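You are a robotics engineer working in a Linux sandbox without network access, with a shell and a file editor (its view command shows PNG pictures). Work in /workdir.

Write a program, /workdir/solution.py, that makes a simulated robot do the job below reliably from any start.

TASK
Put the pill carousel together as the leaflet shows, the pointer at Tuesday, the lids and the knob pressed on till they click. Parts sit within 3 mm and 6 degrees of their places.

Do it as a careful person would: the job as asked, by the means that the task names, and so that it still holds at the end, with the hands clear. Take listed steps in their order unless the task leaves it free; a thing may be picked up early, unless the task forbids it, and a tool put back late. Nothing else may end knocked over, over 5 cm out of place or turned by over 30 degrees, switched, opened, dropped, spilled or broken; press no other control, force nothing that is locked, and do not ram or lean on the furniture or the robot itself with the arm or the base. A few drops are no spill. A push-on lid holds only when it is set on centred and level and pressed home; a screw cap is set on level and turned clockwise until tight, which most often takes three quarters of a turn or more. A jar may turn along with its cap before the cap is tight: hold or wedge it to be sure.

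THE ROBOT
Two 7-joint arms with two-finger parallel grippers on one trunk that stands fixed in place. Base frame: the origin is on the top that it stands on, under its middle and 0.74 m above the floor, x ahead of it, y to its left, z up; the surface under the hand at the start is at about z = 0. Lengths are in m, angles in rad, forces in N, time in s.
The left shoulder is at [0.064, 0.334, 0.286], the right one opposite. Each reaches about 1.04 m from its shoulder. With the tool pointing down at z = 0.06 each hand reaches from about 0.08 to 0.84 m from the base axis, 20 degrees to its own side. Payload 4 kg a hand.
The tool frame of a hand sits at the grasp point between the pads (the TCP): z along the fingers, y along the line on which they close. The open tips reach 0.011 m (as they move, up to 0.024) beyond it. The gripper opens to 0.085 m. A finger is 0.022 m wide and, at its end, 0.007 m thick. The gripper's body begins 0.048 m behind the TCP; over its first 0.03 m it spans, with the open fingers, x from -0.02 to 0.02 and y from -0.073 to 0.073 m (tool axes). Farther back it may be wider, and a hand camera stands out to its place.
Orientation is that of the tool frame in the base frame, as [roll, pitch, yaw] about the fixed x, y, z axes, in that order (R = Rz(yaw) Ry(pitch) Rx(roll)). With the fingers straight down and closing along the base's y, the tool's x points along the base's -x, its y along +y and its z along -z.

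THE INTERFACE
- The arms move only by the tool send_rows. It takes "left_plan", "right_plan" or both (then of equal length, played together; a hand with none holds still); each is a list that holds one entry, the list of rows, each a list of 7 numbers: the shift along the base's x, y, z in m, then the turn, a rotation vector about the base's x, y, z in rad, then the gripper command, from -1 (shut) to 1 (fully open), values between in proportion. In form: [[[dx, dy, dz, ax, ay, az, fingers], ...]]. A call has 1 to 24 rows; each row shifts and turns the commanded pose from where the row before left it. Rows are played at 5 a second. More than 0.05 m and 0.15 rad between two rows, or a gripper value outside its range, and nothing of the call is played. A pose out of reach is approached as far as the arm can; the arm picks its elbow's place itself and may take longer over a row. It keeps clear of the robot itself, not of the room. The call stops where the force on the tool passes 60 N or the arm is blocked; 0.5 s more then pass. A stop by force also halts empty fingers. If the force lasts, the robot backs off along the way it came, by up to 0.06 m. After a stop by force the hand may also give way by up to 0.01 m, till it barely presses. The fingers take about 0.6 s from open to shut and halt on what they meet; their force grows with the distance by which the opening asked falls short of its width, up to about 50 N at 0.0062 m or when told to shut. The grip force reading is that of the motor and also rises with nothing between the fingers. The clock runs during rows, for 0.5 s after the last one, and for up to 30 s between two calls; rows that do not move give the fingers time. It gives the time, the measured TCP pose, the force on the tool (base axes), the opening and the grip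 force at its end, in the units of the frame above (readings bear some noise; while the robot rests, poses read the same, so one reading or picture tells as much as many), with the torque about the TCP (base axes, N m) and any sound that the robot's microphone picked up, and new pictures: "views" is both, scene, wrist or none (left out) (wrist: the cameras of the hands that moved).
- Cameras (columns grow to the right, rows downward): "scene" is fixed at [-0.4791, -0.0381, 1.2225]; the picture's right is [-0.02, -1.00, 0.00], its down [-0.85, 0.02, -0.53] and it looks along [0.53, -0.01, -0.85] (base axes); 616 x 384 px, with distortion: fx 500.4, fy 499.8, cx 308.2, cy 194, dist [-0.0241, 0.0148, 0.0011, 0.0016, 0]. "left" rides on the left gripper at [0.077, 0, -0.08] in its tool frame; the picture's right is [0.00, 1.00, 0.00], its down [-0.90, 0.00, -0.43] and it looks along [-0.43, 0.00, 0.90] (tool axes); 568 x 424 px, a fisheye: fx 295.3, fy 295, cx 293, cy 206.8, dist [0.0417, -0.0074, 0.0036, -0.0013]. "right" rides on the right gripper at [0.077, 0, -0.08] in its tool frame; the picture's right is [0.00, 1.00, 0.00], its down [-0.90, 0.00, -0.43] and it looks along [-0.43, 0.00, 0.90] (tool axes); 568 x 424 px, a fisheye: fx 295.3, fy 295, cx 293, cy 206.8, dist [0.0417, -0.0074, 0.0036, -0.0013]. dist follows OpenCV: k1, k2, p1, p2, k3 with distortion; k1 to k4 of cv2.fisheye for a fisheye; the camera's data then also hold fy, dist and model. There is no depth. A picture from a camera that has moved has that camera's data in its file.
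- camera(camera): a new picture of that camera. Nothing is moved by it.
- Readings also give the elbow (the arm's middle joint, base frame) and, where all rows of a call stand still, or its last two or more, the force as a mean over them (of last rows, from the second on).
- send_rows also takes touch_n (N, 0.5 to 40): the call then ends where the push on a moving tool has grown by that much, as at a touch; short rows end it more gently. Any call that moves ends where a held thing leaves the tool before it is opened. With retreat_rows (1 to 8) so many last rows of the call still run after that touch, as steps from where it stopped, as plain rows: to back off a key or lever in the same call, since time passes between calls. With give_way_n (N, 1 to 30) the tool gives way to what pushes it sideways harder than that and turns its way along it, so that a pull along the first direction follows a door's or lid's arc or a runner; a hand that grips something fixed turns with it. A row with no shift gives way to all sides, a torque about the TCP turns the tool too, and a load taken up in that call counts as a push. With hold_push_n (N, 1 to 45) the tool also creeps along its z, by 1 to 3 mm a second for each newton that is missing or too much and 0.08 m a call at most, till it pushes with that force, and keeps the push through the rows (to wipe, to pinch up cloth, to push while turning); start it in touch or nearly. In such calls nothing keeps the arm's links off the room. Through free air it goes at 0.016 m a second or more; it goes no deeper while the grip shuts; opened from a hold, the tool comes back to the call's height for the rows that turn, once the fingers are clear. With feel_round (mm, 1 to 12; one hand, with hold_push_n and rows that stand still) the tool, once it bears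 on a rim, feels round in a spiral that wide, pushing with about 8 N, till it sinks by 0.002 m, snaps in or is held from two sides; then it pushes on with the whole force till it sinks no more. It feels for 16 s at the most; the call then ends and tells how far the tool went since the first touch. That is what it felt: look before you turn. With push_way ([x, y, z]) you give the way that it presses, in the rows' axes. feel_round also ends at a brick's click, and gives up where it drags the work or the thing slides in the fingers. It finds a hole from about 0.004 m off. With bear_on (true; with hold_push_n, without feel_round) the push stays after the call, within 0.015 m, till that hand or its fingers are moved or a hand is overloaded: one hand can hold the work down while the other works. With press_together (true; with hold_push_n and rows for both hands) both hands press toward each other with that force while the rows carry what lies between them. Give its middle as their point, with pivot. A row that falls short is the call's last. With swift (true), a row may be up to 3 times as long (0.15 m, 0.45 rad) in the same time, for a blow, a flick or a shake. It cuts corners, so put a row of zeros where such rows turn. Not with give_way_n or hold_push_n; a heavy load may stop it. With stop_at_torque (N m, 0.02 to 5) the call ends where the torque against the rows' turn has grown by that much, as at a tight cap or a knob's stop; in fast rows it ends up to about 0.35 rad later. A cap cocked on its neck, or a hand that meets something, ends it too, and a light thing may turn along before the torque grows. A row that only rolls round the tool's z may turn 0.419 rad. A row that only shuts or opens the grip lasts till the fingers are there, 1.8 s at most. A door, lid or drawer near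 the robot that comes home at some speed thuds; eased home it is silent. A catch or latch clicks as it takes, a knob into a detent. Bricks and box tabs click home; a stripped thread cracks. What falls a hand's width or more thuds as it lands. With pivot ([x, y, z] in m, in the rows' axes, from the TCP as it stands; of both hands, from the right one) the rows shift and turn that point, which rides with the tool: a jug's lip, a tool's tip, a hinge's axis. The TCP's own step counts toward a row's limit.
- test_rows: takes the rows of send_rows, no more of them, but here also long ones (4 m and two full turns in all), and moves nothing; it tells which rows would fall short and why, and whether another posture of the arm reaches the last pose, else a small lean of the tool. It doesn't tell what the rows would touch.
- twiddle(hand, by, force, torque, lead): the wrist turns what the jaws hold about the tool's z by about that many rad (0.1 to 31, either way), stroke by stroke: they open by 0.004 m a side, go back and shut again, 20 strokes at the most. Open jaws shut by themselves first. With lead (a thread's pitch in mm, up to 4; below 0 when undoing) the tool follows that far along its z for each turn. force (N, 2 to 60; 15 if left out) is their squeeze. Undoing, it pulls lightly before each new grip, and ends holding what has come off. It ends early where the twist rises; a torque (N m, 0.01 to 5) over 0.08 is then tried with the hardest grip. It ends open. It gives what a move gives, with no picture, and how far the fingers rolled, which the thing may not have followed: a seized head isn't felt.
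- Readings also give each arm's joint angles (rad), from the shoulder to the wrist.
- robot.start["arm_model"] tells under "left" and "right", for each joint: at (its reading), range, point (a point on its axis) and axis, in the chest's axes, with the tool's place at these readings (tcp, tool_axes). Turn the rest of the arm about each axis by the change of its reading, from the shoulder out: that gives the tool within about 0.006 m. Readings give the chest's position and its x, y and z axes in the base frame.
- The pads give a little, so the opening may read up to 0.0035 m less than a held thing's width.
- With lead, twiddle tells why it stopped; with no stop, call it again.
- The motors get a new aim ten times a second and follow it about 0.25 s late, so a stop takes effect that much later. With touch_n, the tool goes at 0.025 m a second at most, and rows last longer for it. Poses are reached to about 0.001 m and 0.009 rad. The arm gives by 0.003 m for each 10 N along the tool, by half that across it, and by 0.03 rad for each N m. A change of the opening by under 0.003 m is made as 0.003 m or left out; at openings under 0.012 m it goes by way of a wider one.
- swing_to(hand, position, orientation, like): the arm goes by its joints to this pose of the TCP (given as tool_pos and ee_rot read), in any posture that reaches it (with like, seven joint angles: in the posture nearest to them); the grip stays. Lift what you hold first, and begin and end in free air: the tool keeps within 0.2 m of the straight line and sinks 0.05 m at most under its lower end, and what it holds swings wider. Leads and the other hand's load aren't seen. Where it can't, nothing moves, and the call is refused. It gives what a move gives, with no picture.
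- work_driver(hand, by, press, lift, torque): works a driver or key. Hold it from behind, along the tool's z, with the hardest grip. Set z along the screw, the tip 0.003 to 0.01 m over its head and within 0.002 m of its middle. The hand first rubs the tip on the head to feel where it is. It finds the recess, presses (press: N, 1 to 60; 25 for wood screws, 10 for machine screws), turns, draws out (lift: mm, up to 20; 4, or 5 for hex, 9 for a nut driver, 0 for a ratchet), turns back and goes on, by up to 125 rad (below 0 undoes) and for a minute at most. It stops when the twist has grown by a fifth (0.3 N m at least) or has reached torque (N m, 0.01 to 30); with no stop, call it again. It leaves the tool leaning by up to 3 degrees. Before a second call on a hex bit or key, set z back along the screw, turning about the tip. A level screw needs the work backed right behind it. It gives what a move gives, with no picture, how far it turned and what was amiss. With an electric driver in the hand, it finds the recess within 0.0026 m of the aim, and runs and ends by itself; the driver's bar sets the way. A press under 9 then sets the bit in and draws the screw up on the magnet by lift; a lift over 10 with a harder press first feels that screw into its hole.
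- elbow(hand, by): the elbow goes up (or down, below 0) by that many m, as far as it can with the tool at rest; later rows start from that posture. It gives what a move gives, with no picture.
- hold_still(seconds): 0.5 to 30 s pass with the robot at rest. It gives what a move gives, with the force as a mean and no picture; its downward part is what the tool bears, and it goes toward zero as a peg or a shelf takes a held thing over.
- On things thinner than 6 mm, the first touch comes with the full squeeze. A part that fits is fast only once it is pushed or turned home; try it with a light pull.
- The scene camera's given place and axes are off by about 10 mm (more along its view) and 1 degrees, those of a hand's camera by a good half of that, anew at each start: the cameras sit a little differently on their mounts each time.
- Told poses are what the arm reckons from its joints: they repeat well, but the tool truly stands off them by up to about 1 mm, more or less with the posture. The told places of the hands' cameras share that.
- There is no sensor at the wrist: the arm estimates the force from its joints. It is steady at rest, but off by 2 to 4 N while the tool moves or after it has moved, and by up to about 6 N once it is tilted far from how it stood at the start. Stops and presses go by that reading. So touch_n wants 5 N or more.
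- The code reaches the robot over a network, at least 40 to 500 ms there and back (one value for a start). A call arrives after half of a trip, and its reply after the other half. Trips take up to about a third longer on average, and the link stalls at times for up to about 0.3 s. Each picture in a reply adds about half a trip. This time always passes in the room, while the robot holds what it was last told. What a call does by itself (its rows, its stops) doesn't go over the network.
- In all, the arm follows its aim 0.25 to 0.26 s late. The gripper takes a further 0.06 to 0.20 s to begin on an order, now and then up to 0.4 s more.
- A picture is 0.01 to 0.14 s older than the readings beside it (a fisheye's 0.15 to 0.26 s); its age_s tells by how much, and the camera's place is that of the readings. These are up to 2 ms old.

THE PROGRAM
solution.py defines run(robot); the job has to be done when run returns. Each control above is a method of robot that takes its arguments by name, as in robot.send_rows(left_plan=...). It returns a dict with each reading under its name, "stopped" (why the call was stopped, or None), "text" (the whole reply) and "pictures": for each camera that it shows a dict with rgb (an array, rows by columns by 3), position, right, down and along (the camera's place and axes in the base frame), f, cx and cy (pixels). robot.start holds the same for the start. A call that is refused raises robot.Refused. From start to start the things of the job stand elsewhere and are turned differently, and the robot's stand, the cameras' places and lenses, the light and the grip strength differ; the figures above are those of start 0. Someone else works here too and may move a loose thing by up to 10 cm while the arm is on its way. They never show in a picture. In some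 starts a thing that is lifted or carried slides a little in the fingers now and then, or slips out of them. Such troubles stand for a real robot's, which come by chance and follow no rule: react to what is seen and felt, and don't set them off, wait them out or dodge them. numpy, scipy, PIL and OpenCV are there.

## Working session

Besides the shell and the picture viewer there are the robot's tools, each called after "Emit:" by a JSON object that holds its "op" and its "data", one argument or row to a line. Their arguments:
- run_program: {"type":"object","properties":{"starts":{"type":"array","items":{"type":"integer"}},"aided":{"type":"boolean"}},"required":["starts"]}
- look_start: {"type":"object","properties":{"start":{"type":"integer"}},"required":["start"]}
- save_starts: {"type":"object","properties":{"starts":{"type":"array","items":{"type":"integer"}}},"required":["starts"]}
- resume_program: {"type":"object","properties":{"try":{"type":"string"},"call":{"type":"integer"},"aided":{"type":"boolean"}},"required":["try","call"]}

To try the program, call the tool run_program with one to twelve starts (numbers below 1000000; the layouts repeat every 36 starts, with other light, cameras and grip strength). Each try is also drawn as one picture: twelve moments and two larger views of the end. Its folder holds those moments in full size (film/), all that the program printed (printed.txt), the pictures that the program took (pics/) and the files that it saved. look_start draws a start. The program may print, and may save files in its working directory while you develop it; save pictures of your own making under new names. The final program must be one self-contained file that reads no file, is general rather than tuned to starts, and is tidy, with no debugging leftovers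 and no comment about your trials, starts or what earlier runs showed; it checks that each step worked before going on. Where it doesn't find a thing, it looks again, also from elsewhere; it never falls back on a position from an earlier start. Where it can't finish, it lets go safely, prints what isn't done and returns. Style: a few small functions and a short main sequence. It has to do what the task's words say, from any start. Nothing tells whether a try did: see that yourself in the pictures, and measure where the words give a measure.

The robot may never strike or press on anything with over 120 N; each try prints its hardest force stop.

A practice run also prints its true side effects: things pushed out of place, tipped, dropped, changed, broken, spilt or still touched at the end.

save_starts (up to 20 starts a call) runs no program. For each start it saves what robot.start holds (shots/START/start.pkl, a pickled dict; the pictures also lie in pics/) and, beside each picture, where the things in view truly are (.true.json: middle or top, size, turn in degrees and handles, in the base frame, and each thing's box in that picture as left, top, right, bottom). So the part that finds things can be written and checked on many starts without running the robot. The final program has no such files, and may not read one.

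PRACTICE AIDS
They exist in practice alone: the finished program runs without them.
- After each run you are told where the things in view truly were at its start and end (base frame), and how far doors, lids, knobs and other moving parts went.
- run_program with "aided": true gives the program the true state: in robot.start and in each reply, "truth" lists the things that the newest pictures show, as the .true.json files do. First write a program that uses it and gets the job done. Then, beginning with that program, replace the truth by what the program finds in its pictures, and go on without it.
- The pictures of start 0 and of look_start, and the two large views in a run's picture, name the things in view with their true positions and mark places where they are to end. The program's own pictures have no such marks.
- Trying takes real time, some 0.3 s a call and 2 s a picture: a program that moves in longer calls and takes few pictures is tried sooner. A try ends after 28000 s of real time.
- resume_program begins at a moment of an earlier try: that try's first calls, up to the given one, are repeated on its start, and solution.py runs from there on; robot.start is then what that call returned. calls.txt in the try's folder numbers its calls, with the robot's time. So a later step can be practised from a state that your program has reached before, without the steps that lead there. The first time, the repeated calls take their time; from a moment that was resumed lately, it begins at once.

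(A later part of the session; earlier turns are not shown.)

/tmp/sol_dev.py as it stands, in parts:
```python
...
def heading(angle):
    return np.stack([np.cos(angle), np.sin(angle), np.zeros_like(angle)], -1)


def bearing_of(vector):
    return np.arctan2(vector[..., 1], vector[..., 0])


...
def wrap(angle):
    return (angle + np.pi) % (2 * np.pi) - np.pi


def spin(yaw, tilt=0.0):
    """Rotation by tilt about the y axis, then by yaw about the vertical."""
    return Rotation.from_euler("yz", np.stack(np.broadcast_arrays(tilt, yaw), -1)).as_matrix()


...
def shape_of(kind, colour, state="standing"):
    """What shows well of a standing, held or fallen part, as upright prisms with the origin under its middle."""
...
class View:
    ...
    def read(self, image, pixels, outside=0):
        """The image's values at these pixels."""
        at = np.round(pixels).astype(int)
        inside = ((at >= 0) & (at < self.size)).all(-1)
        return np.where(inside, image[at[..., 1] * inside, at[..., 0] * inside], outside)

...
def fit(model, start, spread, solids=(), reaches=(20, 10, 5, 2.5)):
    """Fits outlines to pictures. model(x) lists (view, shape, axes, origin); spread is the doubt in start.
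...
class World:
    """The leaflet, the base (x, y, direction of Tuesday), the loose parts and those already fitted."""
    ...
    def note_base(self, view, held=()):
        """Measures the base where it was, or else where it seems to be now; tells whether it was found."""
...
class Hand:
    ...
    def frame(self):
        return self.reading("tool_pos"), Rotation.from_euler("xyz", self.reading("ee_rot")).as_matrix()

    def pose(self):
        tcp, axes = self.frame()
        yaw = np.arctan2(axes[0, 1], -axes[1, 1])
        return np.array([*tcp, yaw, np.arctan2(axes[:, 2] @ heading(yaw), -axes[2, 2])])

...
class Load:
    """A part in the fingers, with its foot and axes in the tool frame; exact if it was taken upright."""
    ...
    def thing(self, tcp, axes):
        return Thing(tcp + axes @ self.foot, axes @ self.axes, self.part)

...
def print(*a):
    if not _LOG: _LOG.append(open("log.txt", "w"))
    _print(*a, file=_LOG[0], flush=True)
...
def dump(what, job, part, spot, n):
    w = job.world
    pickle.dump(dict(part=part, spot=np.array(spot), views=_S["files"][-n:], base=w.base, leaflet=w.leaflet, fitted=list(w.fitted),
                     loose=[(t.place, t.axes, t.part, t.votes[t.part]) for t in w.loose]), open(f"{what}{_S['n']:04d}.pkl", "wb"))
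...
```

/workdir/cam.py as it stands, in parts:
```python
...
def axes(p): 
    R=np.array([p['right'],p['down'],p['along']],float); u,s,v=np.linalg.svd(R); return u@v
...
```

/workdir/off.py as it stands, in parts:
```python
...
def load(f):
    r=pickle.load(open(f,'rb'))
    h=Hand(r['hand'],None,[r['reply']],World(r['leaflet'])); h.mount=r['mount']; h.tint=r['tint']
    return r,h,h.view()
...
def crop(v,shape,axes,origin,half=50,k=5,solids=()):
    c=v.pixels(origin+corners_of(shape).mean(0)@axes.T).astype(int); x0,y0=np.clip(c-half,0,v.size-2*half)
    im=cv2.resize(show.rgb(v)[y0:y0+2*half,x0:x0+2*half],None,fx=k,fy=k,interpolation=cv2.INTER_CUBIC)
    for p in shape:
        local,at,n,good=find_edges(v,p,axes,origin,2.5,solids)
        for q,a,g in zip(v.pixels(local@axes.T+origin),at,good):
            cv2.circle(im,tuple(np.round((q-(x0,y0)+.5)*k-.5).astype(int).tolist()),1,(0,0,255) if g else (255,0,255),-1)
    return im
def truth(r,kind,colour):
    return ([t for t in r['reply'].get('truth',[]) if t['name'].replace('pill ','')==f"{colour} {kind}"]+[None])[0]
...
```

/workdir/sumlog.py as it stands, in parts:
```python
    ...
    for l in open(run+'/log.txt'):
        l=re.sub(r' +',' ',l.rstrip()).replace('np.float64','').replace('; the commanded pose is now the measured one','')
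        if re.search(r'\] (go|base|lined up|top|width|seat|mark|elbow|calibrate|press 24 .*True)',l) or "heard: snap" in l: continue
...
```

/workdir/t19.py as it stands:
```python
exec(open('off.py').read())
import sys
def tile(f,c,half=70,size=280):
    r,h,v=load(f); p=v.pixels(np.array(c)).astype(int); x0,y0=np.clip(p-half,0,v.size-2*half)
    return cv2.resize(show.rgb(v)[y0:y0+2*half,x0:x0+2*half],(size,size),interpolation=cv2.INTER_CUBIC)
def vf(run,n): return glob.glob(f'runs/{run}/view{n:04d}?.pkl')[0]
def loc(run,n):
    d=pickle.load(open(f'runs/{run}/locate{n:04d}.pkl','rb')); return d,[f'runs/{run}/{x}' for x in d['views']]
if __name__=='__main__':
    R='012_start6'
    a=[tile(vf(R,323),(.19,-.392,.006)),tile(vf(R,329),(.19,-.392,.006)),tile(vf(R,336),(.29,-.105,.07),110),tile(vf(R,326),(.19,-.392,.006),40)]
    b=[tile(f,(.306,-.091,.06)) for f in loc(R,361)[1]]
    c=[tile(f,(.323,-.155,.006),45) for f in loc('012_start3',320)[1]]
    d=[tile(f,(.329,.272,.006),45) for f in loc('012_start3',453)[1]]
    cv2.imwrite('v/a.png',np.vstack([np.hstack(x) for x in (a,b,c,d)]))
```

View /workdir/v/a.png

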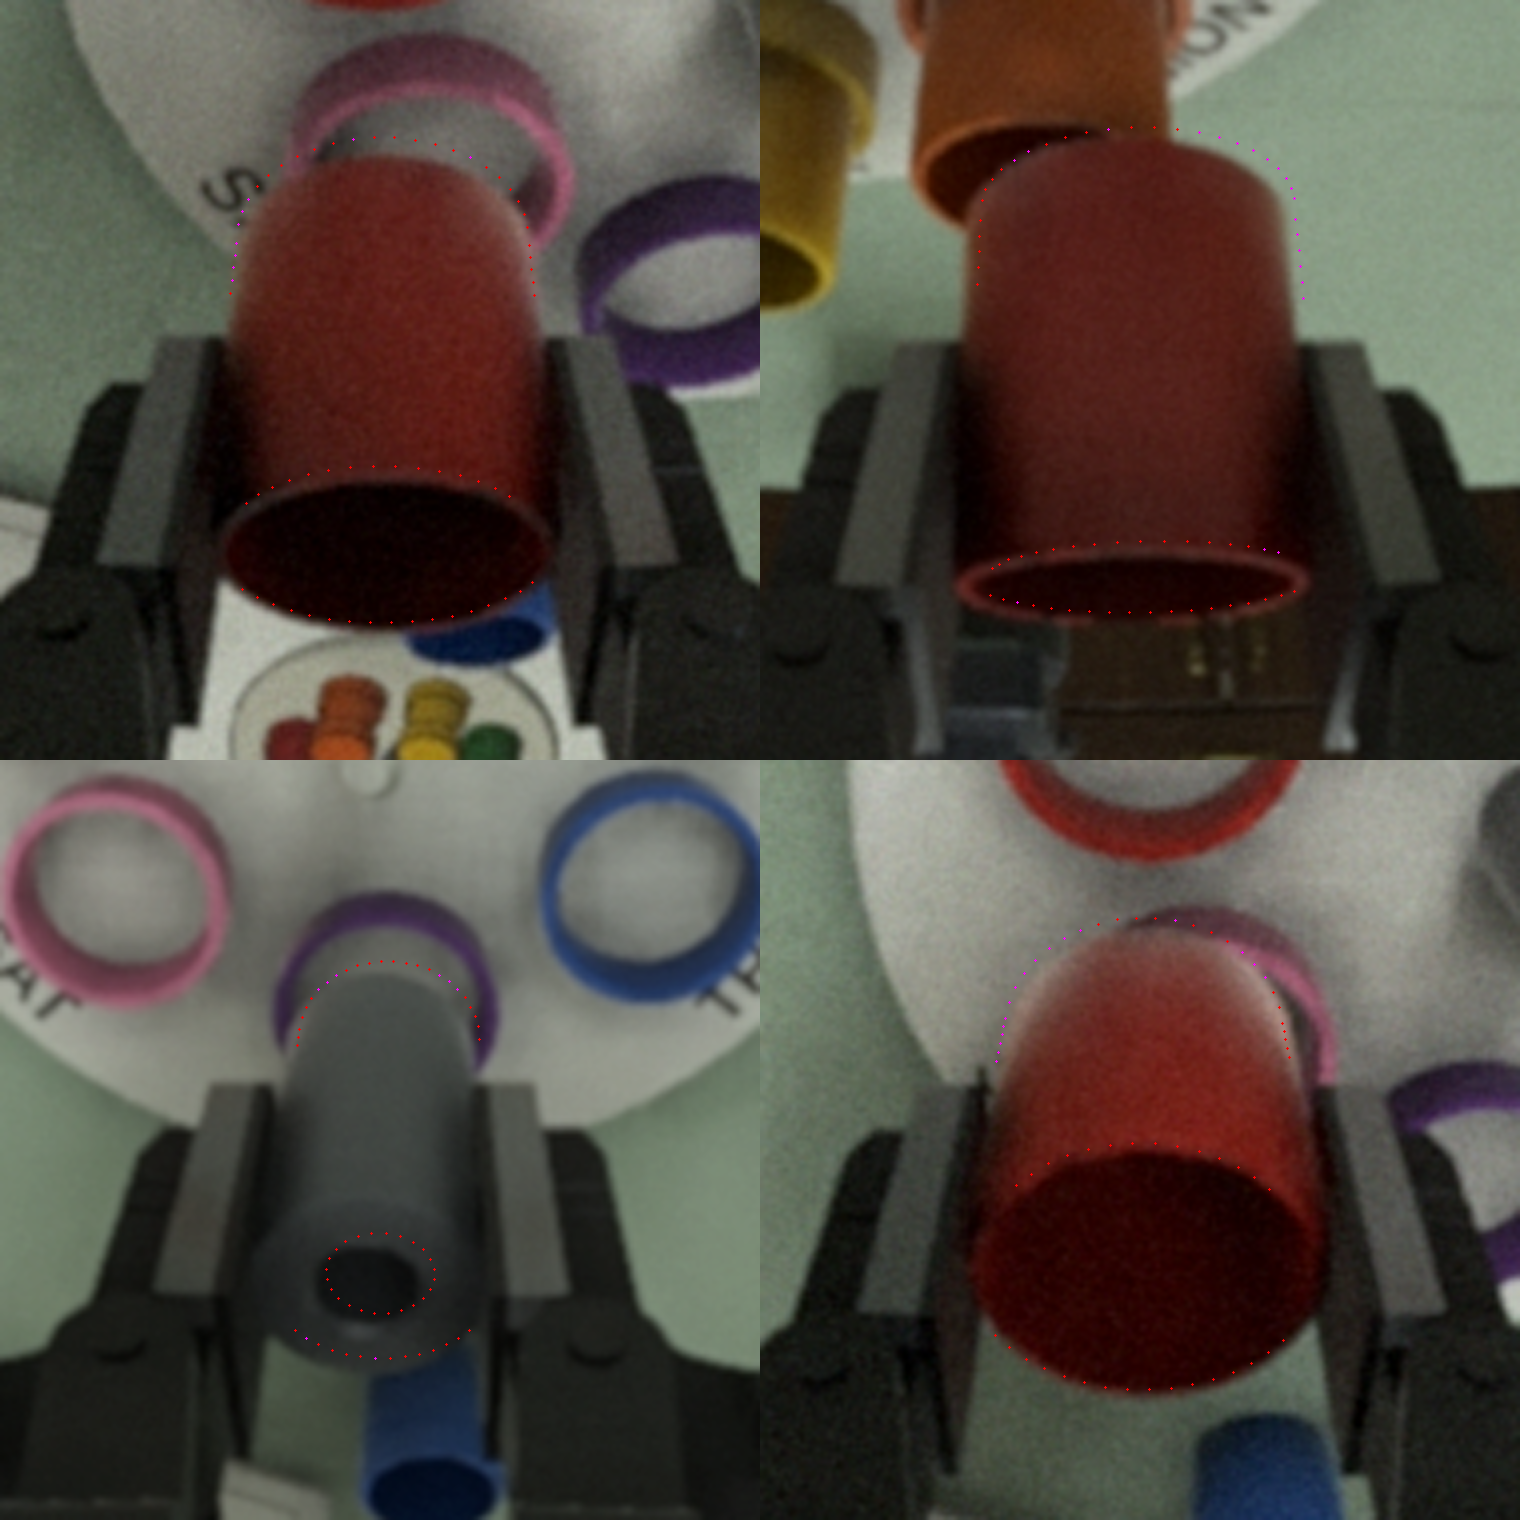

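```bash
cd /workdir; cat > t42.py <<'E'
# dataset of first in-hand looks with truth
exec(open('off.py').read())
D=[]
for run in sorted(glob.glob('runs/0*_start*')):
    if run[5:8] not in ('012','013','015','016') : continue
    prev=None
    for f in sorted(glob.glob(run+'/view*.pkl')):
        r=pickle.load(open(f,'rb')); L=r['load']; first=L is not None and prev is None; prev=L
        if not first or not L['exact']: continue
        t,b=truth(r,*L['part']),truth(r,'base','carousel')
        if not t or not b or t['foot_top_z'][0]<.04: continue
        r,h,v=load(f); tcp,ax=h.frame(); w=World(r['leaflet']); w.base=r['base']; w.fitted=r['fitted']
        ld=Load.__new__(Load); vars(ld).update(L)
        if not w.note_base(v,[ld.thing(tcp,ax).solid]): continue
        yaw=np.radians(t['yaw']-90); tf=np.r_[t['centre'][:2],t['foot_top_z'][0]]-(L['kind']=='pointer')*.0163*heading(yaw)*(1 if t['tilt']<90 else -1)
        D.append(dict(f=f,part=L['part'],tilt=L['tilt'],true_foot=tf,true_tilt=t['tilt'],true_yaw=yaw,base_err=np.r_[w.base[:2]-b['centre'][:2],0],base_yaw_err=wrap(w.base[2]-np.radians(b['yaw']-90))))
pickle.dump(D,open('held.pkl','wb')); print(len(D))
E
python3 t42.py; cat > t43.py <<'E'
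exec(open('off.py').read())
import collections,sys
D=pickle.load(open('held.pkl','rb'))
def run_all(methods):
  R=collections.defaultdict(list)
  for d in D:
    r,h,v=load(d['f']); tcp,ax=h.frame(); L=r['load']; yaw=h.pose()[3]; B=spin(yaw)
    for name,m in methods.items():
        ld=Load.__new__(Load); vars(ld).update(copy.deepcopy(L)); s=m(ld,v,tcp,ax)
        e=(tcp+ax@ld.foot-d['true_foot']-d['base_err'])@B*1000
        turn=np.degrees(wrap(2*(bearing_of(ax@ld.axes[:,0])-d['true_yaw']-d['base_yaw_err']))/2)
        R[d['part'][0],abs(d['tilt'])>.1,name].append((*e,s,turn,d['f'][5:]))
  for k in sorted(R):
    a=np.array([x[:5] for x in R[k]]); n=np.hypot(a[:,0],a[:,1])
    print(*k,len(a),'mean',a[:,:3].mean(0).round(1),'sd',a[:,:3].std(0).round(1),'max',n.max().round(1),'>1.6: %d'%(n>1.6).sum(),'share',np.percentile(a[:,3],[0,50]).round(2),*(['turn',a[:,4].round(1)] if k[0]=='pointer' else []))
  return R
def kept(ld,v,tcp,axes,sx=.002,sy=.001,sz=.0001):
    shape,turn=shape_of(*ld.part,"held"),.1 if ld.kind=='pointer' else 1e-6
    x,s=fit(lambda x:[(v,shape,axes@ld.axes@spin(x[3]),tcp+axes@x[:3])],[*ld.foot,0],np.array([sx,sy,sz,turn]),reaches=(12,6,3,2.5)); ld.foot,ld.axes=x[:3],ld.axes@spin(x[3]); return s
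if __name__=='__main__':
    R=run_all(dict(hover=lambda *a:1,kept=kept))
    for k in R:
        if k[2]=='hover': print([(np.round(x[:3],1).tolist(),x[5]) for x in R[k] if np.linalg.norm(x[:3])>2.5])
E
python3 t43.py
```

```text
195
column False hover 12 mean [ 0.   0.  -0.2] sd [0.5 0.6 0.4] max 1.7 >1.6: 1 share [1. 1.]
column False kept 12 mean [-0.8  0.2 -0.2] sd [0.4 0.3 0.4] max 1.7 >1.6: 1 share [0.69 0.82]
column True hover 3 mean [-1.7  0.2 -0.3] sd [0.3 0.4 0. ] max 2.1 >1.6: 2 share [1. 1.]
column True kept 3 mean [-1.5  0.8  0.2] sd [0.8 0.3 0.3] max 2.6 >1.6: 1 share [0.68 0.85]
lid False hover 64 mean [-0.2  0.1  0. ] sd [0.8 0.7 0.3] max 2.1 >1.6: 7 share [1. 1.]
lid False kept 64 mean [-0.6  0.2  0. ] sd [0.5 0.5 0.3] max 1.6 >1.6: 1 share [0.38 0.97]
lid True hover 11 mean [-0.3 -0.3  0.1] sd [1.2 0.7 0.4] max 2.7 >1.6: 3 share [1. 1.]
lid True kept 11 mean [-1.  -0.1  0.2] sd [0.7 0.6 0.3] max 2.5 >1.6: 2 share [0.72 0.97]
pointer False hover 10 mean [-0.8  0.1  0.1] sd [0.9 0.6 0.2] max 2.1 >1.6: 3 share [1. 1.] turn [ 0.2 -0.7  0.3 -0.1  1.3 -1.7  2.6  1.6  0.1  0.5]
pointer False kept 10 mean [-1.3  0.2  0. ] sd [0.6 0.5 0.2] max 2.3 >1.6: 4 share [0.59 0.75] turn [ 0.7 -0.4 -0.1  0.4  0.2 -0.7  0.7  0.6 -0.3  0.7]
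pot False hover 74 mean [-0.3  0.1  0. ] sd [0.8 0.8 0.3] max 2.5 >1.6: 12 share [1. 1.]
pot False kept 74 mean [-0.8  0.1 -0. ] sd [0.6 0.6 0.3] max 2.2 >1.6: 13 share [0.68 0.89]
pot True hover 21 mean [-1.  -0.   0.2] sd [0.9 0.7 0.3] max 2.8 >1.6: 7 share [1. 1.]
pot True kept 21 mean [-1.9 -0.   0.5] sd [0.9 0.5 0.4] max 4.0 >1.6: 14 share [0.53 0.88]
[]
[([-2.4, 0.7, -0.4], '013_start6/view0296l.pkl')]
[([-2.8, 0.1, 0.0], '012_start4/view0193l.pkl')]
[]
[]
[]
[([-2.5, -0.9, -0.1], '016_start18/view0296l.pkl')]
```

```bash
cd /workdir; L(){ awk -v a=$2 -v b=$3 '{n=substr($1,2)+0; if (substr($1,1,1)=="[") last=n; if (last>=a && last<=b) print}' runs/016_start$1/log.txt | sed 's/np.float64//g; s/  */ /g' | cut -c1-200; echo; }; L 13 240 258; grep -B6 -A2 "did not get there" runs/016_start17/log.txt | sed 's/np.float64//g; s/  */ /g' | cut -c1-170; cat > t41.py <<'E'
exec(open('t19.py').read().split("if __name__")[0])
D=pickle.load(open('held.pkl','rb'))
f=[d['f'] for d in D if '016_start13' in d['f'] and d['part']==('lid','green')][0]; print(f)
r,h,v=load(f); L=r['load']; tcp,ax=h.frame()
ims=[crop(v,shape_of(*L['part'],'held'),ax@L['axes'],tcp+ax@L['foot'],95,2)]
for run,n in [('016_start10',488),('016_start18',442),('016_start19',493)]:
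    r,h,v=load(vf(run,n)); ims.append(tile(vf(run,n),(*r['base'][:2],.06),130,380))
cv2.imwrite('v/a.png',np.hstack(ims))
E
python3 t41.py
```

```text
[240 378s] go right 0.0589 [0.0786 0.1687 0.1563 0.7854 0.2 ] 0.1563
[245 386s] go left -3.1244 [ 0.1678 0.1979 0.1601 6.0214 -0.5 ] 0.3102
[248 391s] go left -3.2668 [ 0.1205 0.1616 0.1601 4.7124 -0.5 ] 0.1608
[251 397s] elbow 0.0633 0.0148 0.5194
[254 402s] go right -2.1373 [ 0.0781 0.1861 0.1601 3.6652 -0.5 ] 0.3045
green lid: row 1 steps farther than a row can; nothing moved
[256 407s] go right 0.3416 [0.1502 0.1593 0.1563 2.0944 0.2 ] 0.2422

[49 88s] ===== column grey
[53 95s] go left 0.2205 [0.4352 0.5476 0.1158 5.236 0. ] 0.3099
[55 99s] measure [0.4357 0.539 0. ] [-0.0007 0.0019 0. ] 0.5776 ([0.436, 0.541, 0.023], [0.0, 0.046], -18.0, 0)
[58 104s] width 0.0239 0.02 18.5 [-0.2312 0.4114 0.0277]
[60 106s] go left 1.6301 [ 0.3186 0.1738 0.1418 4.1888 -0.005 ] 0.1426
[61 111s] !! stopped in row 16 (left hand): the held thing left the tool; the commanded pose is now the measured one []
grey column: the left hand did not get there: stopped in row 16 (left hand): the held thing left the tool; the commanded pose is now the measured one
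[64 114s] go left 0.1106 [0.3182 0.2333 0.1563 4.7124 0.2 ] 0.2115
[67 117s] go left -3.3293 [ 0.3606 0.1495 0.1601 5.7596 -0.5 ] 0.1601
--
[344 627s] touch [-0.2058 0.2313 1.2364] [ 0.7 -0.7 2.5]
[347 630s] go right 0.2379 [0.3536 0.1849 0.0996 5.7596 0. ] 0.0999
[350 636s] top 1.4473
[351 637s] press 24 0.2473 [-2.6 -4. 23.5] False
[352 639s] !! None ['heard: snap']
[352 639s] press 35 -0.6527 [-4.7 -8. 35.2] True
green lid: the right hand did not get there: out of reach
[353 640s] ===== lid yellow
[354 640s] go right 0.0271 [ 0.3493 -0.0402 0.0941 5.4978 0. ] 0.1017
--
[368 666s] touch [0.6105 0.5266 0.711 ] [ 0.5 -0.5 1.1]
[371 669s] go right 0.2296 [0.3017 0.2089 0.0996 5.7596 0. ] 0.1006
[374 675s] top 1.1473
[375 676s] press 24 0.3473 [-2.4 -4.6 23.7] False
[376 678s] !! None ['heard: snap']
[376 678s] press 35 -0.6527 [-3.7 -9.2 34.2] True
yellow lid: the right hand did not get there: out of reach
[377 679s] ===== lid orange
[378 679s] go right 0.0522 [ 0.4312 -0.0259 0.0941 5.236 0. ] 0.1026
--
[394 706s] touch [0.2053 0.4508 1.4099] [ 0.9 -0.3 1.9]
[397 709s] go right 0.0508 [0.2505 0.1839 0.0996 0.5236 0. ] 0.1018
[400 715s] top 1.1473
[401 716s] press 24 0.2473 [-0.7 -3.2 23.7] False
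[402 718s] !! None ['heard: snap']
[402 718s] press 35 -0.5527 [-1.7 -8.1 35.2] True
orange lid: the right hand did not get there: out of reach
[403 719s] ===== lid red
[404 719s] go right 0.7606 [ 0.1273 -0.0286 0.0932 0. -0.3 ] 0.1031
runs/016_start13/view0232r.pkl
```

View /workdir/v/a.png

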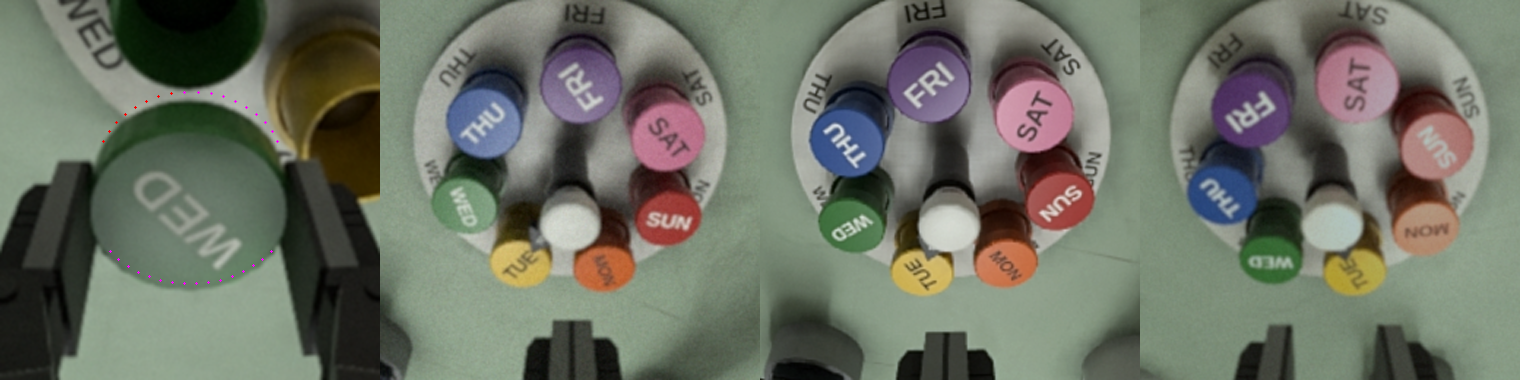

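```bash
cd /workdir && ls && wc -l src/* && cat build.sh
```

```text
__pycache__
body.py
build.sh
cal5.pkl
cam.py
ed.py
geo.py
held.pkl
hsv.pkl
lib0.py
mkres.py
off.py
pics
runs
shots
show.py
solution.py
src
src_v1
src_v2
start0
sumlog.py
t1.py
t10.py
t11.py
t12.py
t13.py
t14.py
t15.py
t16.py
t17.py
t18.py
t19.py
t2.py
t20.py
t21.py
t22.py
t23.py
t24.py
t25.py
t26.py
t27.py
t28.py
t29.py
t3.py
t30.py
t31.py
t32.py
t33.py
t34.py
t35.py
t36.py
t37.py
t38.py
t39.py
t4.py
t40.py
t41.py
t42.py
t43.py
t5.py
t6.py
t7.py
t8.py
t9.py
v
   63 src/dev.py
   29 src/exp.py
  145 src/p1.py
  213 src/p2.py
  349 src/p3.py
  245 src/p4.py
  508 src/p5.py
   18 src/x.py
   18 src/x1.py
 1588 total
cd /workdir; cat src/p[1-9].py > solution.py; for f in "$@"; do cat src/$f.py >> solution.py; done; python3 -m py_compile solution.py; wc -l solution.py
```

```bash
cd /workdir && cat src/p1*.py src/p2*.py
```

```text
"""Puts the pill carousel together: column, pots, lids, pointer and knob.

The hand cameras find the parts by colour and measure them by fitting their known
outlines. Each part is measured again in the fingers, in one picture with its seat,
and then set in by feel. Lengths are in m, angles in rad, all in the base frame.
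"""
import contextlib
import copy
import itertools
import re
from collections import namedtuple

import cv2
import numpy as np
from scipy.optimize import least_squares
from scipy.spatial.transform import Rotation

# ------------------------------------------------------------------ the kit

DAYS = ("yellow", "green", "blue", "purple", "pink", "red", "orange")  # clockwise from Tuesday
LEAFLET_ORDER = ("green", "yellow", "orange", "red", "pink", "purple", "blue")
HUES = {"red": (4, 7, 0.3), "orange": (21, 10, 0.32), "yellow": (47, 16, 0.32), "green": (120, 22, 0.3),
        "blue": (220, 22, 0.24), "purple": (273, 26, 0.16), "pink": (337, 20, 0.24)}  # middle, half width, least saturation
SHADES = {"red": 1.12, "orange": 1.28, "yellow": 1.35, "green": 0.82, "blue": 1.01, "purple": 0.82, "pink": 1.25,
          "grey": 0.68, "black": 0.35, "white": 1.4}  # brightness of a level face against the table's
DISC_RADIUS, DISC_TOP, RING_CIRCLE, RING_TOP, AXLE_TOP = 0.110, 0.016, 0.0664, 0.028, 0.081
LEAFLET_HALF, LEAFLET_BACK, LEAFLET_TOP = 0.213, 0.148, 0.267
WALL_BEHIND_LEAFLET, WALL_BESIDE_LEAFLET = 0.24, 0.72
UP = np.array([0.0, 0.0, 1.0])

Prism = namedtuple("Prism", "points normals low high colour edges behind", defaults=[()])  # behind: what may hide it
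Kind = namedtuple("Kind", "radius height seat mouth grip")
KINDS = {  # seat: height of its foot when home; mouth: where it meets its seat; grip: height of the finger tips
    "column": Kind(0.012, 0.046, DISC_TOP, AXLE_TOP, 0.022),
    "pot": Kind(0.018, 0.042, DISC_TOP, RING_TOP, 0.020),
    "lid": Kind(0.0214, 0.012, 0.050, 0.058, 0.002),
    "pointer": Kind(0.015, 0.009, 0.062, AXLE_TOP, 0.0018),
    "knob": Kind(0.0158, 0.026, 0.071, AXLE_TOP, 0.008),
}
CLICKING = ("lid", "knob")
ARROW = [(0.0122, -0.0088), (0.0284, -0.006), (0.0284, -0.012), (0.0476, 0.0),
         (0.0284, 0.012), (0.0284, 0.006), (0.0122, 0.0088)]


def heading(angle):
    return np.stack([np.cos(angle), np.sin(angle), np.zeros_like(angle)], -1)


def bearing_of(vector):
    return np.arctan2(vector[..., 1], vector[..., 0])


def unit(vector):
    return vector / (np.linalg.norm(vector, axis=-1, keepdims=True) + 1e-12)


def wrap(angle):
    return (angle + np.pi) % (2 * np.pi) - np.pi


def spin(yaw, tilt=0.0):
    """Rotation by tilt about the y axis, then by yaw about the vertical."""
    return Rotation.from_euler("yz", np.stack(np.broadcast_arrays(tilt, yaw), -1)).as_matrix()


def circle(radius, low, high, colour, edges="top side foot", centre=(0, 0), count=48):
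    """An upright cylinder, or with a negative radius a hole, and the edges of it that are looked for."""
    out = heading((np.arange(count) + 0.5) * 2 * np.pi / count)[:, :2]
    return Prism(centre + radius * out, out, low, high, colour, edges)


def face(radius, z, edges="top"):
    """The rim of a flat face that is brighter than what lies beside it."""
    return circle(radius, z, z, "bright", edges, count=24)


def polygon(corners, low, high, colour):
    points, normals = [], []
    for a, b in zip(np.array(corners), np.array(corners[1:])):
        length = np.linalg.norm(b - a)
        along = np.arange(0.0015, length - 0.001, 0.0015) / length
        points += [a + t * (b - a) for t in along]
        normals += [np.array([b[1] - a[1], a[0] - b[0]]) / length] * len(along)
    return Prism(np.array(points), np.array(normals), low, high, colour, "top foot")


def ring_offset(colour, yaw=0.0):
    """From the base's middle to a ring, when Tuesday lies in the direction yaw."""
    return RING_CIRCLE * heading(yaw - DAYS.index(colour) * 2 * np.pi / 7)


def shape_of(kind, colour, state="standing"):
    """What shows well of a standing, held or fallen part, as upright prisms with the origin under its middle."""
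    radius, height = KINDS[kind][:2]
    body = circle(radius, 0, height, colour)
    if kind == "pointer":
        return [body._replace(points=body.points[4:-4], normals=body.normals[4:-4]), polygon(ARROW, 0, height, colour)]
    if kind == "knob" and state == "fallen":
        pieces = [circle(0.016, 0.014, height, colour), circle(0.011, 0, 0.014, colour, "side foot"), face(0.016, height),
                  face(0.016, 0.014, "foot"), face(0.011, 0, "foot"), face(-0.0053, 0, "foot")]
        return [piece._replace(behind=[(0, 0, 0.015, 0.015, 0.025), (0, 0, 0.01, 0.001, 0.015)]) for piece in pieces]
    if kind == "knob":
        rims = [circle(0.015, 0.012, height, colour, "top"), circle(0.0109, 0, 0.012, colour, "foot")]
        return [body._replace(low=height, edges="top")] if state == "standing" else rims
    if kind == "column":
        body = body._replace(colour="dim") if state == "fallen" else body
        return [body, face(-0.0054, height), face(-0.0054, 0, "foot")]
    if kind == "lid" or state == "fallen":
        return [body]
    return [body._replace(edges="top side"), circle(-0.0157, 0, height, "bright", "top")]


def base_shape(fitted=()):
    """The disc with its rings, and the lids that are on."""
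    shape = [circle(DISC_RADIUS, 0, DISC_TOP, "white", "top foot", count=120)]
    for day in DAYS:
        centre, filled, lid = ring_offset(day)[:2], ("pot", day) in fitted, KINDS["lid"]
        shape.append(circle(0.0221, DISC_TOP, RING_TOP, day, "foot" if filled else "top foot", centre, 36))
        if not filled:
            shape.append(circle(-0.0191, DISC_TOP, RING_TOP, day, "top foot", centre, 36))
        if ("lid", day) in fitted:
            shape.append(circle(lid.radius, lid.seat, lid.seat + lid.height, day, "top", centre, 36))
    return shape


def corners_of(shape):
    return np.vstack([np.c_[p.points, np.full(len(p.points), z)] for p in shape for z in (p.low, p.high)])


def middle_of(kind, colour):
    corners = corners_of(shape_of(kind, colour, "fallen"))
    return (corners.min(0) + corners.max(0)) / 2


def cylinder_round(points):
    """The upright cylinder (x, y, radius, low, high) that encloses these points."""
    (x, y), radius = cv2.minEnclosingCircle(np.float32(1000 * points[:, :2]))
    return x / 1000, y / 1000, radius / 1000, points[:, 2].min(), points[:, 2].max()


def tip_reach(opening):
    """How far the finger tips reach beyond the TCP."""
    return np.sqrt(0.055 ** 2 - (opening / 2 - 0.007) ** 2) - 0.031


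# ------------------------------------------------------------------ seeing

TABLE_RGB = np.float32([0.88, 1.0, 0.85])


def ramp(value, zero, one):
    return np.clip((value - zero) / (one - zero), 0, 1)


def likeness(rgb, colour, around):
    """From 0 to 1: how much balanced pixels look like the named colour, where it is this bright around them."""
    flat = np.ascontiguousarray(rgb, np.float32).reshape(-1, 1, 3)
    hue, saturation, value = np.moveaxis(cv2.cvtColor(flat, cv2.COLOR_RGB2HSV).reshape(rgb.shape), -1, 0)
    if colour in HUES:
        middle, half, least = HUES[colour]
        vivid = ramp(saturation, least - 0.07, least + 0.07) * ramp(saturation * value, 0.02, 0.06)
        return ramp(abs((hue - middle + 180) % 360 - 180), half + 3, half - 3) * vivid
    if colour == "bright":
        return ramp(value / (value.max(-1, keepdims=True) + 0.01), 0.45, 0.8)
    if colour == "dim":
        cool = ramp((rgb[..., 2] - (rgb[..., 0] + rgb[..., 1]) / 2) / (value + 0.02), -0.05, 0)
        return ramp(value / (around + 0.01) - 0.3 * cool, 0.75, 0.6) * ramp(saturation, 0.3, 0.22) * (0.6 + 0.4 * cool)
    green = (rgb[..., 1] - (rgb[..., 0] + rgb[..., 2]) / 2) / (value + 0.02)
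    if colour == "table":
        return ramp(green, 0.06, 0.10) * ramp(saturation, 0.36, 0.28) * ramp(value, 0.3, 0.4)
    if colour == "black":
        return ramp(value, 0.65, 0.45) * ramp(saturation * value, 0.13, 0.08)
    neutral = ramp(green, 0.10, 0.06) * ramp(saturation, 0.3, 0.2)
    return neutral * (ramp(value, 1.2, 0.9) * ramp(value, 0.1, 0.2) if colour == "grey" else ramp(value, 0.5, 0.8))


class View:
    """A picture with its camera. Its colours are balanced on the table's."""

    def __init__(self, picture, tint=None, mount=np.zeros(6)):
        self.picture = picture
        self.remount(mount)
        raw = picture["rgb"].astype(np.float32)
        self.size = np.array(raw.shape[1::-1])
        self.tint, level = self.table_colour(cv2.blur(raw, (5, 5))[2::4, 2::4].reshape(-1, 3) + 0.5, tint)
        self.rgb = raw / np.float32(self.tint * level) * TABLE_RGB
        self.smooth = cv2.GaussianBlur(self.rgb, (0, 0), 1.0)
        self.around = cv2.morphologyEx(self.smooth.max(2), cv2.MORPH_CLOSE, np.ones((51, 51), np.uint8))
        self.gripper = np.zeros(raw.shape[:2], np.uint8)
        self.masks = {}
        _, regions, stats, _ = cv2.connectedComponentsWithStats(cv2.erode(self.mask("table"), None, iterations=3))
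        wide = np.r_[False, stats[1:, cv2.CC_STAT_AREA] > 8000]
        self.table = cv2.dilate(np.uint8(wide[regions]), None, iterations=4) & self.mask("table") > 0
        self.masks = {}

    def remount(self, mount):
        """Corrects the camera's told place by a shift and a turn in its own axes."""
        u, _, v = np.linalg.svd([self.picture[k] for k in ("right", "down", "along")])
        self.eye = self.picture["position"] + mount[:3] @ u @ v
        self.axes = Rotation.from_rotvec(mount[3:]).as_matrix() @ u @ v
        return self

    def table_colour(self, samples, tint):
        ratios = samples / samples[:, 1:2]
        if tint is None:
            grid = np.stack(np.meshgrid(*(np.arange(2, n, 4) for n in self.size)), -1).reshape(-1, 2)
            x, y, _ = self.on_plane(grid, 0.0).T
            near = ratios[(x > 0.1) & (x < 0.55) & (abs(y) < 0.5) & (samples[:, 1] > 60)]
            greenness = -near.sum(1)
            tint = np.median(near[greenness > np.median(greenness)], 0)
        for _ in range(3):
            alike = (abs(ratios / tint - 1).max(1) < 0.04) & (samples[:, 1] > 50)
            if alike.sum() < 200:
                return tint, 120.0
            tint = np.median(ratios[alike], 0)
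        return tint, np.median(samples[alike, 1])

    def pixels(self, points):
        p, local = self.picture, (points - self.eye) @ self.axes.T
        off_axis = np.hypot(local[..., 0], local[..., 1]) + 1e-12
        if p["model"] == "fisheye":
            r, terms = np.arctan2(off_axis, local[..., 2]), p["dist"]
        else:
            r, terms = off_axis / np.maximum(local[..., 2], 1e-3), p["dist"][:2]
        r = np.minimum(r, 1.5)
        scale = r * np.polyval([*terms[::-1], 1], r * r) / off_axis
        return local[..., :2] * scale[..., None] * (p["f"], p["fy"]) + (p["cx"], p["cy"])

    def on_plane(self, pixels, height):
        p = self.picture
        lens = np.array([[p["f"], 0, p["cx"]], [0, p["fy"], p["cy"]], [0, 0, 1]])
        undo = cv2.fisheye.undistortPoints if p["model"] == "fisheye" else cv2.undistortPoints
        flat = undo(np.array(pixels, float).reshape(-1, 1, 2), lens, np.array(p["dist"], float))[:, 0]
        rays = np.c_[flat, np.ones(len(flat))] @ self.axes
        return self.eye + rays * ((height - self.eye[2]) / np.minimum(rays[:, 2], -1e-3))[:, None]

    def mask(self, colour):
        if colour not in self.masks:
            self.masks[colour] = np.uint8((likeness(self.smooth, colour, self.around) > 0.5) & (self.gripper == 0))
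        return self.masks[colour]

    def read(self, image, pixels, outside=0):
        """The image's values at these pixels."""
        at = np.round(pixels).astype(int)
        inside = ((at >= 0) & (at < self.size)).all(-1)
        return np.where(inside, image[at[..., 1] * inside, at[..., 0] * inside], outside)

    def shows(self, colour, points):
        return self.read(self.mask(colour), self.pixels(points))

    def covered_by(self, corners):
        """A mask of the pixels that a convex body covers."""
        hull = cv2.convexHull(np.round(self.pixels(corners)).astype(np.int32))
        return cv2.fillConvexPoly(np.zeros_like(self.gripper), hull, 1)

    def hide_gripper(self, tcp, axes, opening):
        tip, pad = tip_reach(opening), opening / 2
        boxes = [(0.012, (pad - 0.0005, pad + 0.0085), (tip - 0.04, tip + 0.001)),
                 (0.009, (pad + 0.005, pad + 0.018), (tip - 0.04, tip - 0.006)),
                 (0.02, (pad - 0.002, pad + 0.035), (-0.06, tip - 0.037)), (0.04, (0, 0.075), (-0.08, -0.055))]
        for side in (-1, 1):
            for x, ys, zs in boxes:
                box = np.array([(a, side * b, c) for a in (-x, x) for b in ys for c in zs])
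                self.gripper |= self.covered_by(tcp + box @ axes.T)


def outline(prism, eye):
    """Points of a prism's silhouette, with the way it runs and the way out of it."""
    flat, normals = (np.c_[a, np.zeros(len(a))] for a in prism[:2])
    facing = ((eye - flat) * normals).sum(1) > 0
    rows = []
    for edge, z, way in (("top", prism.high, 1), ("foot", prism.low, -1)):
        toward, solid = way * unit(eye - z * UP)[2], prism.high > prism.low
        rim = (facing != (toward > 0) if solid else np.full(len(flat), toward > 0.3)) & (edge in prism.edges)
        rows.append(np.hstack([flat + z * UP, np.cross(UP, normals), normals + solid * way * UP])[rim])
    for i in np.flatnonzero((facing[1:] != facing[:-1]) & ("side" in prism.edges)):
        for z in np.arange(prism.low + 0.002, prism.high - 0.001, 0.002):
            rows.append(np.r_[(flat[i] + flat[i + 1]) / 2 + z * UP, UP, normals[i]][None])
    return np.hsplit(np.vstack(rows), 3)


def hidden(points, eye, solids):
    """Which points lie behind one of the upright cylinders (x, y, radius, low, high)."""
    solids = np.reshape(solids, (-1, 5))
    ray = (points[:, None] + unit(eye - points)[:, None] * np.arange(0, 0.12, 0.003)[:, None])[:, :, None]
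    across = np.hypot(ray[..., 0] - solids[:, 0], ray[..., 1] - solids[:, 1])
    return ((across < solids[:, 2]) & (ray[..., 2] > solids[:, 3]) & (ray[..., 2] < solids[:, 4])).any((1, 2))


def find_edges(view, prism, axes, origin, reach, solids):
    """Seeks a prism's outline within reach pixels: its points, the pixels found, their normals, which count."""
    eye = (view.eye - origin) @ axes
    local, run, out = outline(prism, eye)
    points = local @ axes.T + origin
    at = view.pixels(points)
    run, out = (view.pixels(points + 1e-4 * way @ axes.T) - at for way in (run, out))
    normal = unit(run[:, ::-1] * (1, -1))
    normal *= np.sign((normal * out).sum(1, keepdims=True))
    seen = ~hidden(points, view.eye, solids) & ~hidden(local, eye, prism.behind)
    for step in (-3, 3):
        seen &= view.read(view.gripper, at + step * normal, 1) == 0
    local, at, normal = local[seen], at[seen], normal[seen]
    if not seen.any():
        return local, at, normal, np.zeros(0, bool)
    steps = np.arange(-reach - 2.5, reach + 2.6, 0.5)
    probe = (at[:, None] + steps[:, None] * normal[:, None]).astype(np.float32)
    profile = cv2.blur(cv2.remap(view.rgb, probe, None, cv2.INTER_LINEAR, borderMode=cv2.BORDER_REPLICATE), (3, 1))
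    like = likeness(profile, prism.colour, view.read(view.around, at)[:, None])
    contrast = np.linalg.norm(profile[:, 7:-3] - profile[:, 3:-7], axis=2)
    spill = 0.95 if prism.colour in HUES else 0.6
    score = np.minimum(contrast, 0.25) * like[:, :-10] * (1 - spill * like[:, 10:])
    best = (score * (1 - 0.4 * (steps[5:-5] / reach) ** 2)).argmax(1)
    weight = contrast ** 3 * (abs(np.arange(contrast.shape[1]) - best[:, None]) <= 3) + 1e-12
    shift = (weight * steps[5:-5]).sum(1) / weight.sum(1)
    return local, at + shift[:, None] * normal, normal, score.max(1) > 0.04


def fit(model, start, spread, solids=(), reaches=(20, 10, 5, 2.5)):
    """Fits outlines to pictures. model(x) lists (view, shape, axes, origin); spread is the doubt in start.

    Returns x and the share of the visible outline that then lies on an edge."""
    x = start = np.array(start, float)
    for reach in reaches:
        marks = [[np.concatenate(column) for column in
                  zip(*(find_edges(view, prism, axes, origin, reach, solids) for prism in shape))]
                 for view, shape, axes, origin in model(x)]
        total = sum(len(mark[0]) for mark in marks)
        if sum(mark[3].sum() for mark in marks) < 12:
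            return start, 0.0

        def misses(offset):
            rows = [((view.pixels(local @ axes.T + origin) - at) * normal).sum(1)[good]
                    for (view, _, axes, origin), (local, at, normal, good) in zip(model(start + offset * spread), marks)]
            return np.concatenate(rows + [0.4 * offset] * 4)

        result = least_squares(misses, (x - start) / spread, loss="cauchy", f_scale=reach / 4, max_nfev=15)
        x = start + result.x * spread
    return x, (abs(result.fun[:-4 * len(x)]) < 1).sum() / total


def find_leaflet(views):
    """Place and turn (x, y, yaw) of the leaflet: paper inside its border, table outside."""
    slope = unit(np.array([LEAFLET_BACK, 0, LEAFLET_TOP]))
    border = [((0, y, 0), -slope) for y in np.linspace(-0.19, 0.19, 12)]
    border += [(slope * s + (0, side * LEAFLET_HALF, 0), (0, side, 0))
               for s in np.linspace(0.03, 0.2, 7) for side in (-1, 1)]
    border, out = np.moveaxis(np.array(border, float), 1, 0)
    best = np.array([0.5, 0.0, 0.0])
    for step, counts in ((0.02, (10, 18, 13)), (0.007, (4, 4, 4)), (0.003, (3, 3, 3))):
        grid = np.stack(np.meshgrid(*(np.arange(-n, n + 1) for n in counts)), -1).reshape(-1, 3)
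        poses = best + grid * step * np.array([1, 1, 4])
        turns = spin(poses[:, 2]).transpose(0, 2, 1)
        inner, outer = ((border + way * 1.2 * step * out) @ turns + (poses * (1, 1, 0))[:, None] for way in (-1, 1))
        votes = sum((view.shows("white", inner) & view.shows("table", outer)).sum(1) for view in views)
        best = poses[votes >= 0.97 * votes.max()].mean(0)
    return best
```

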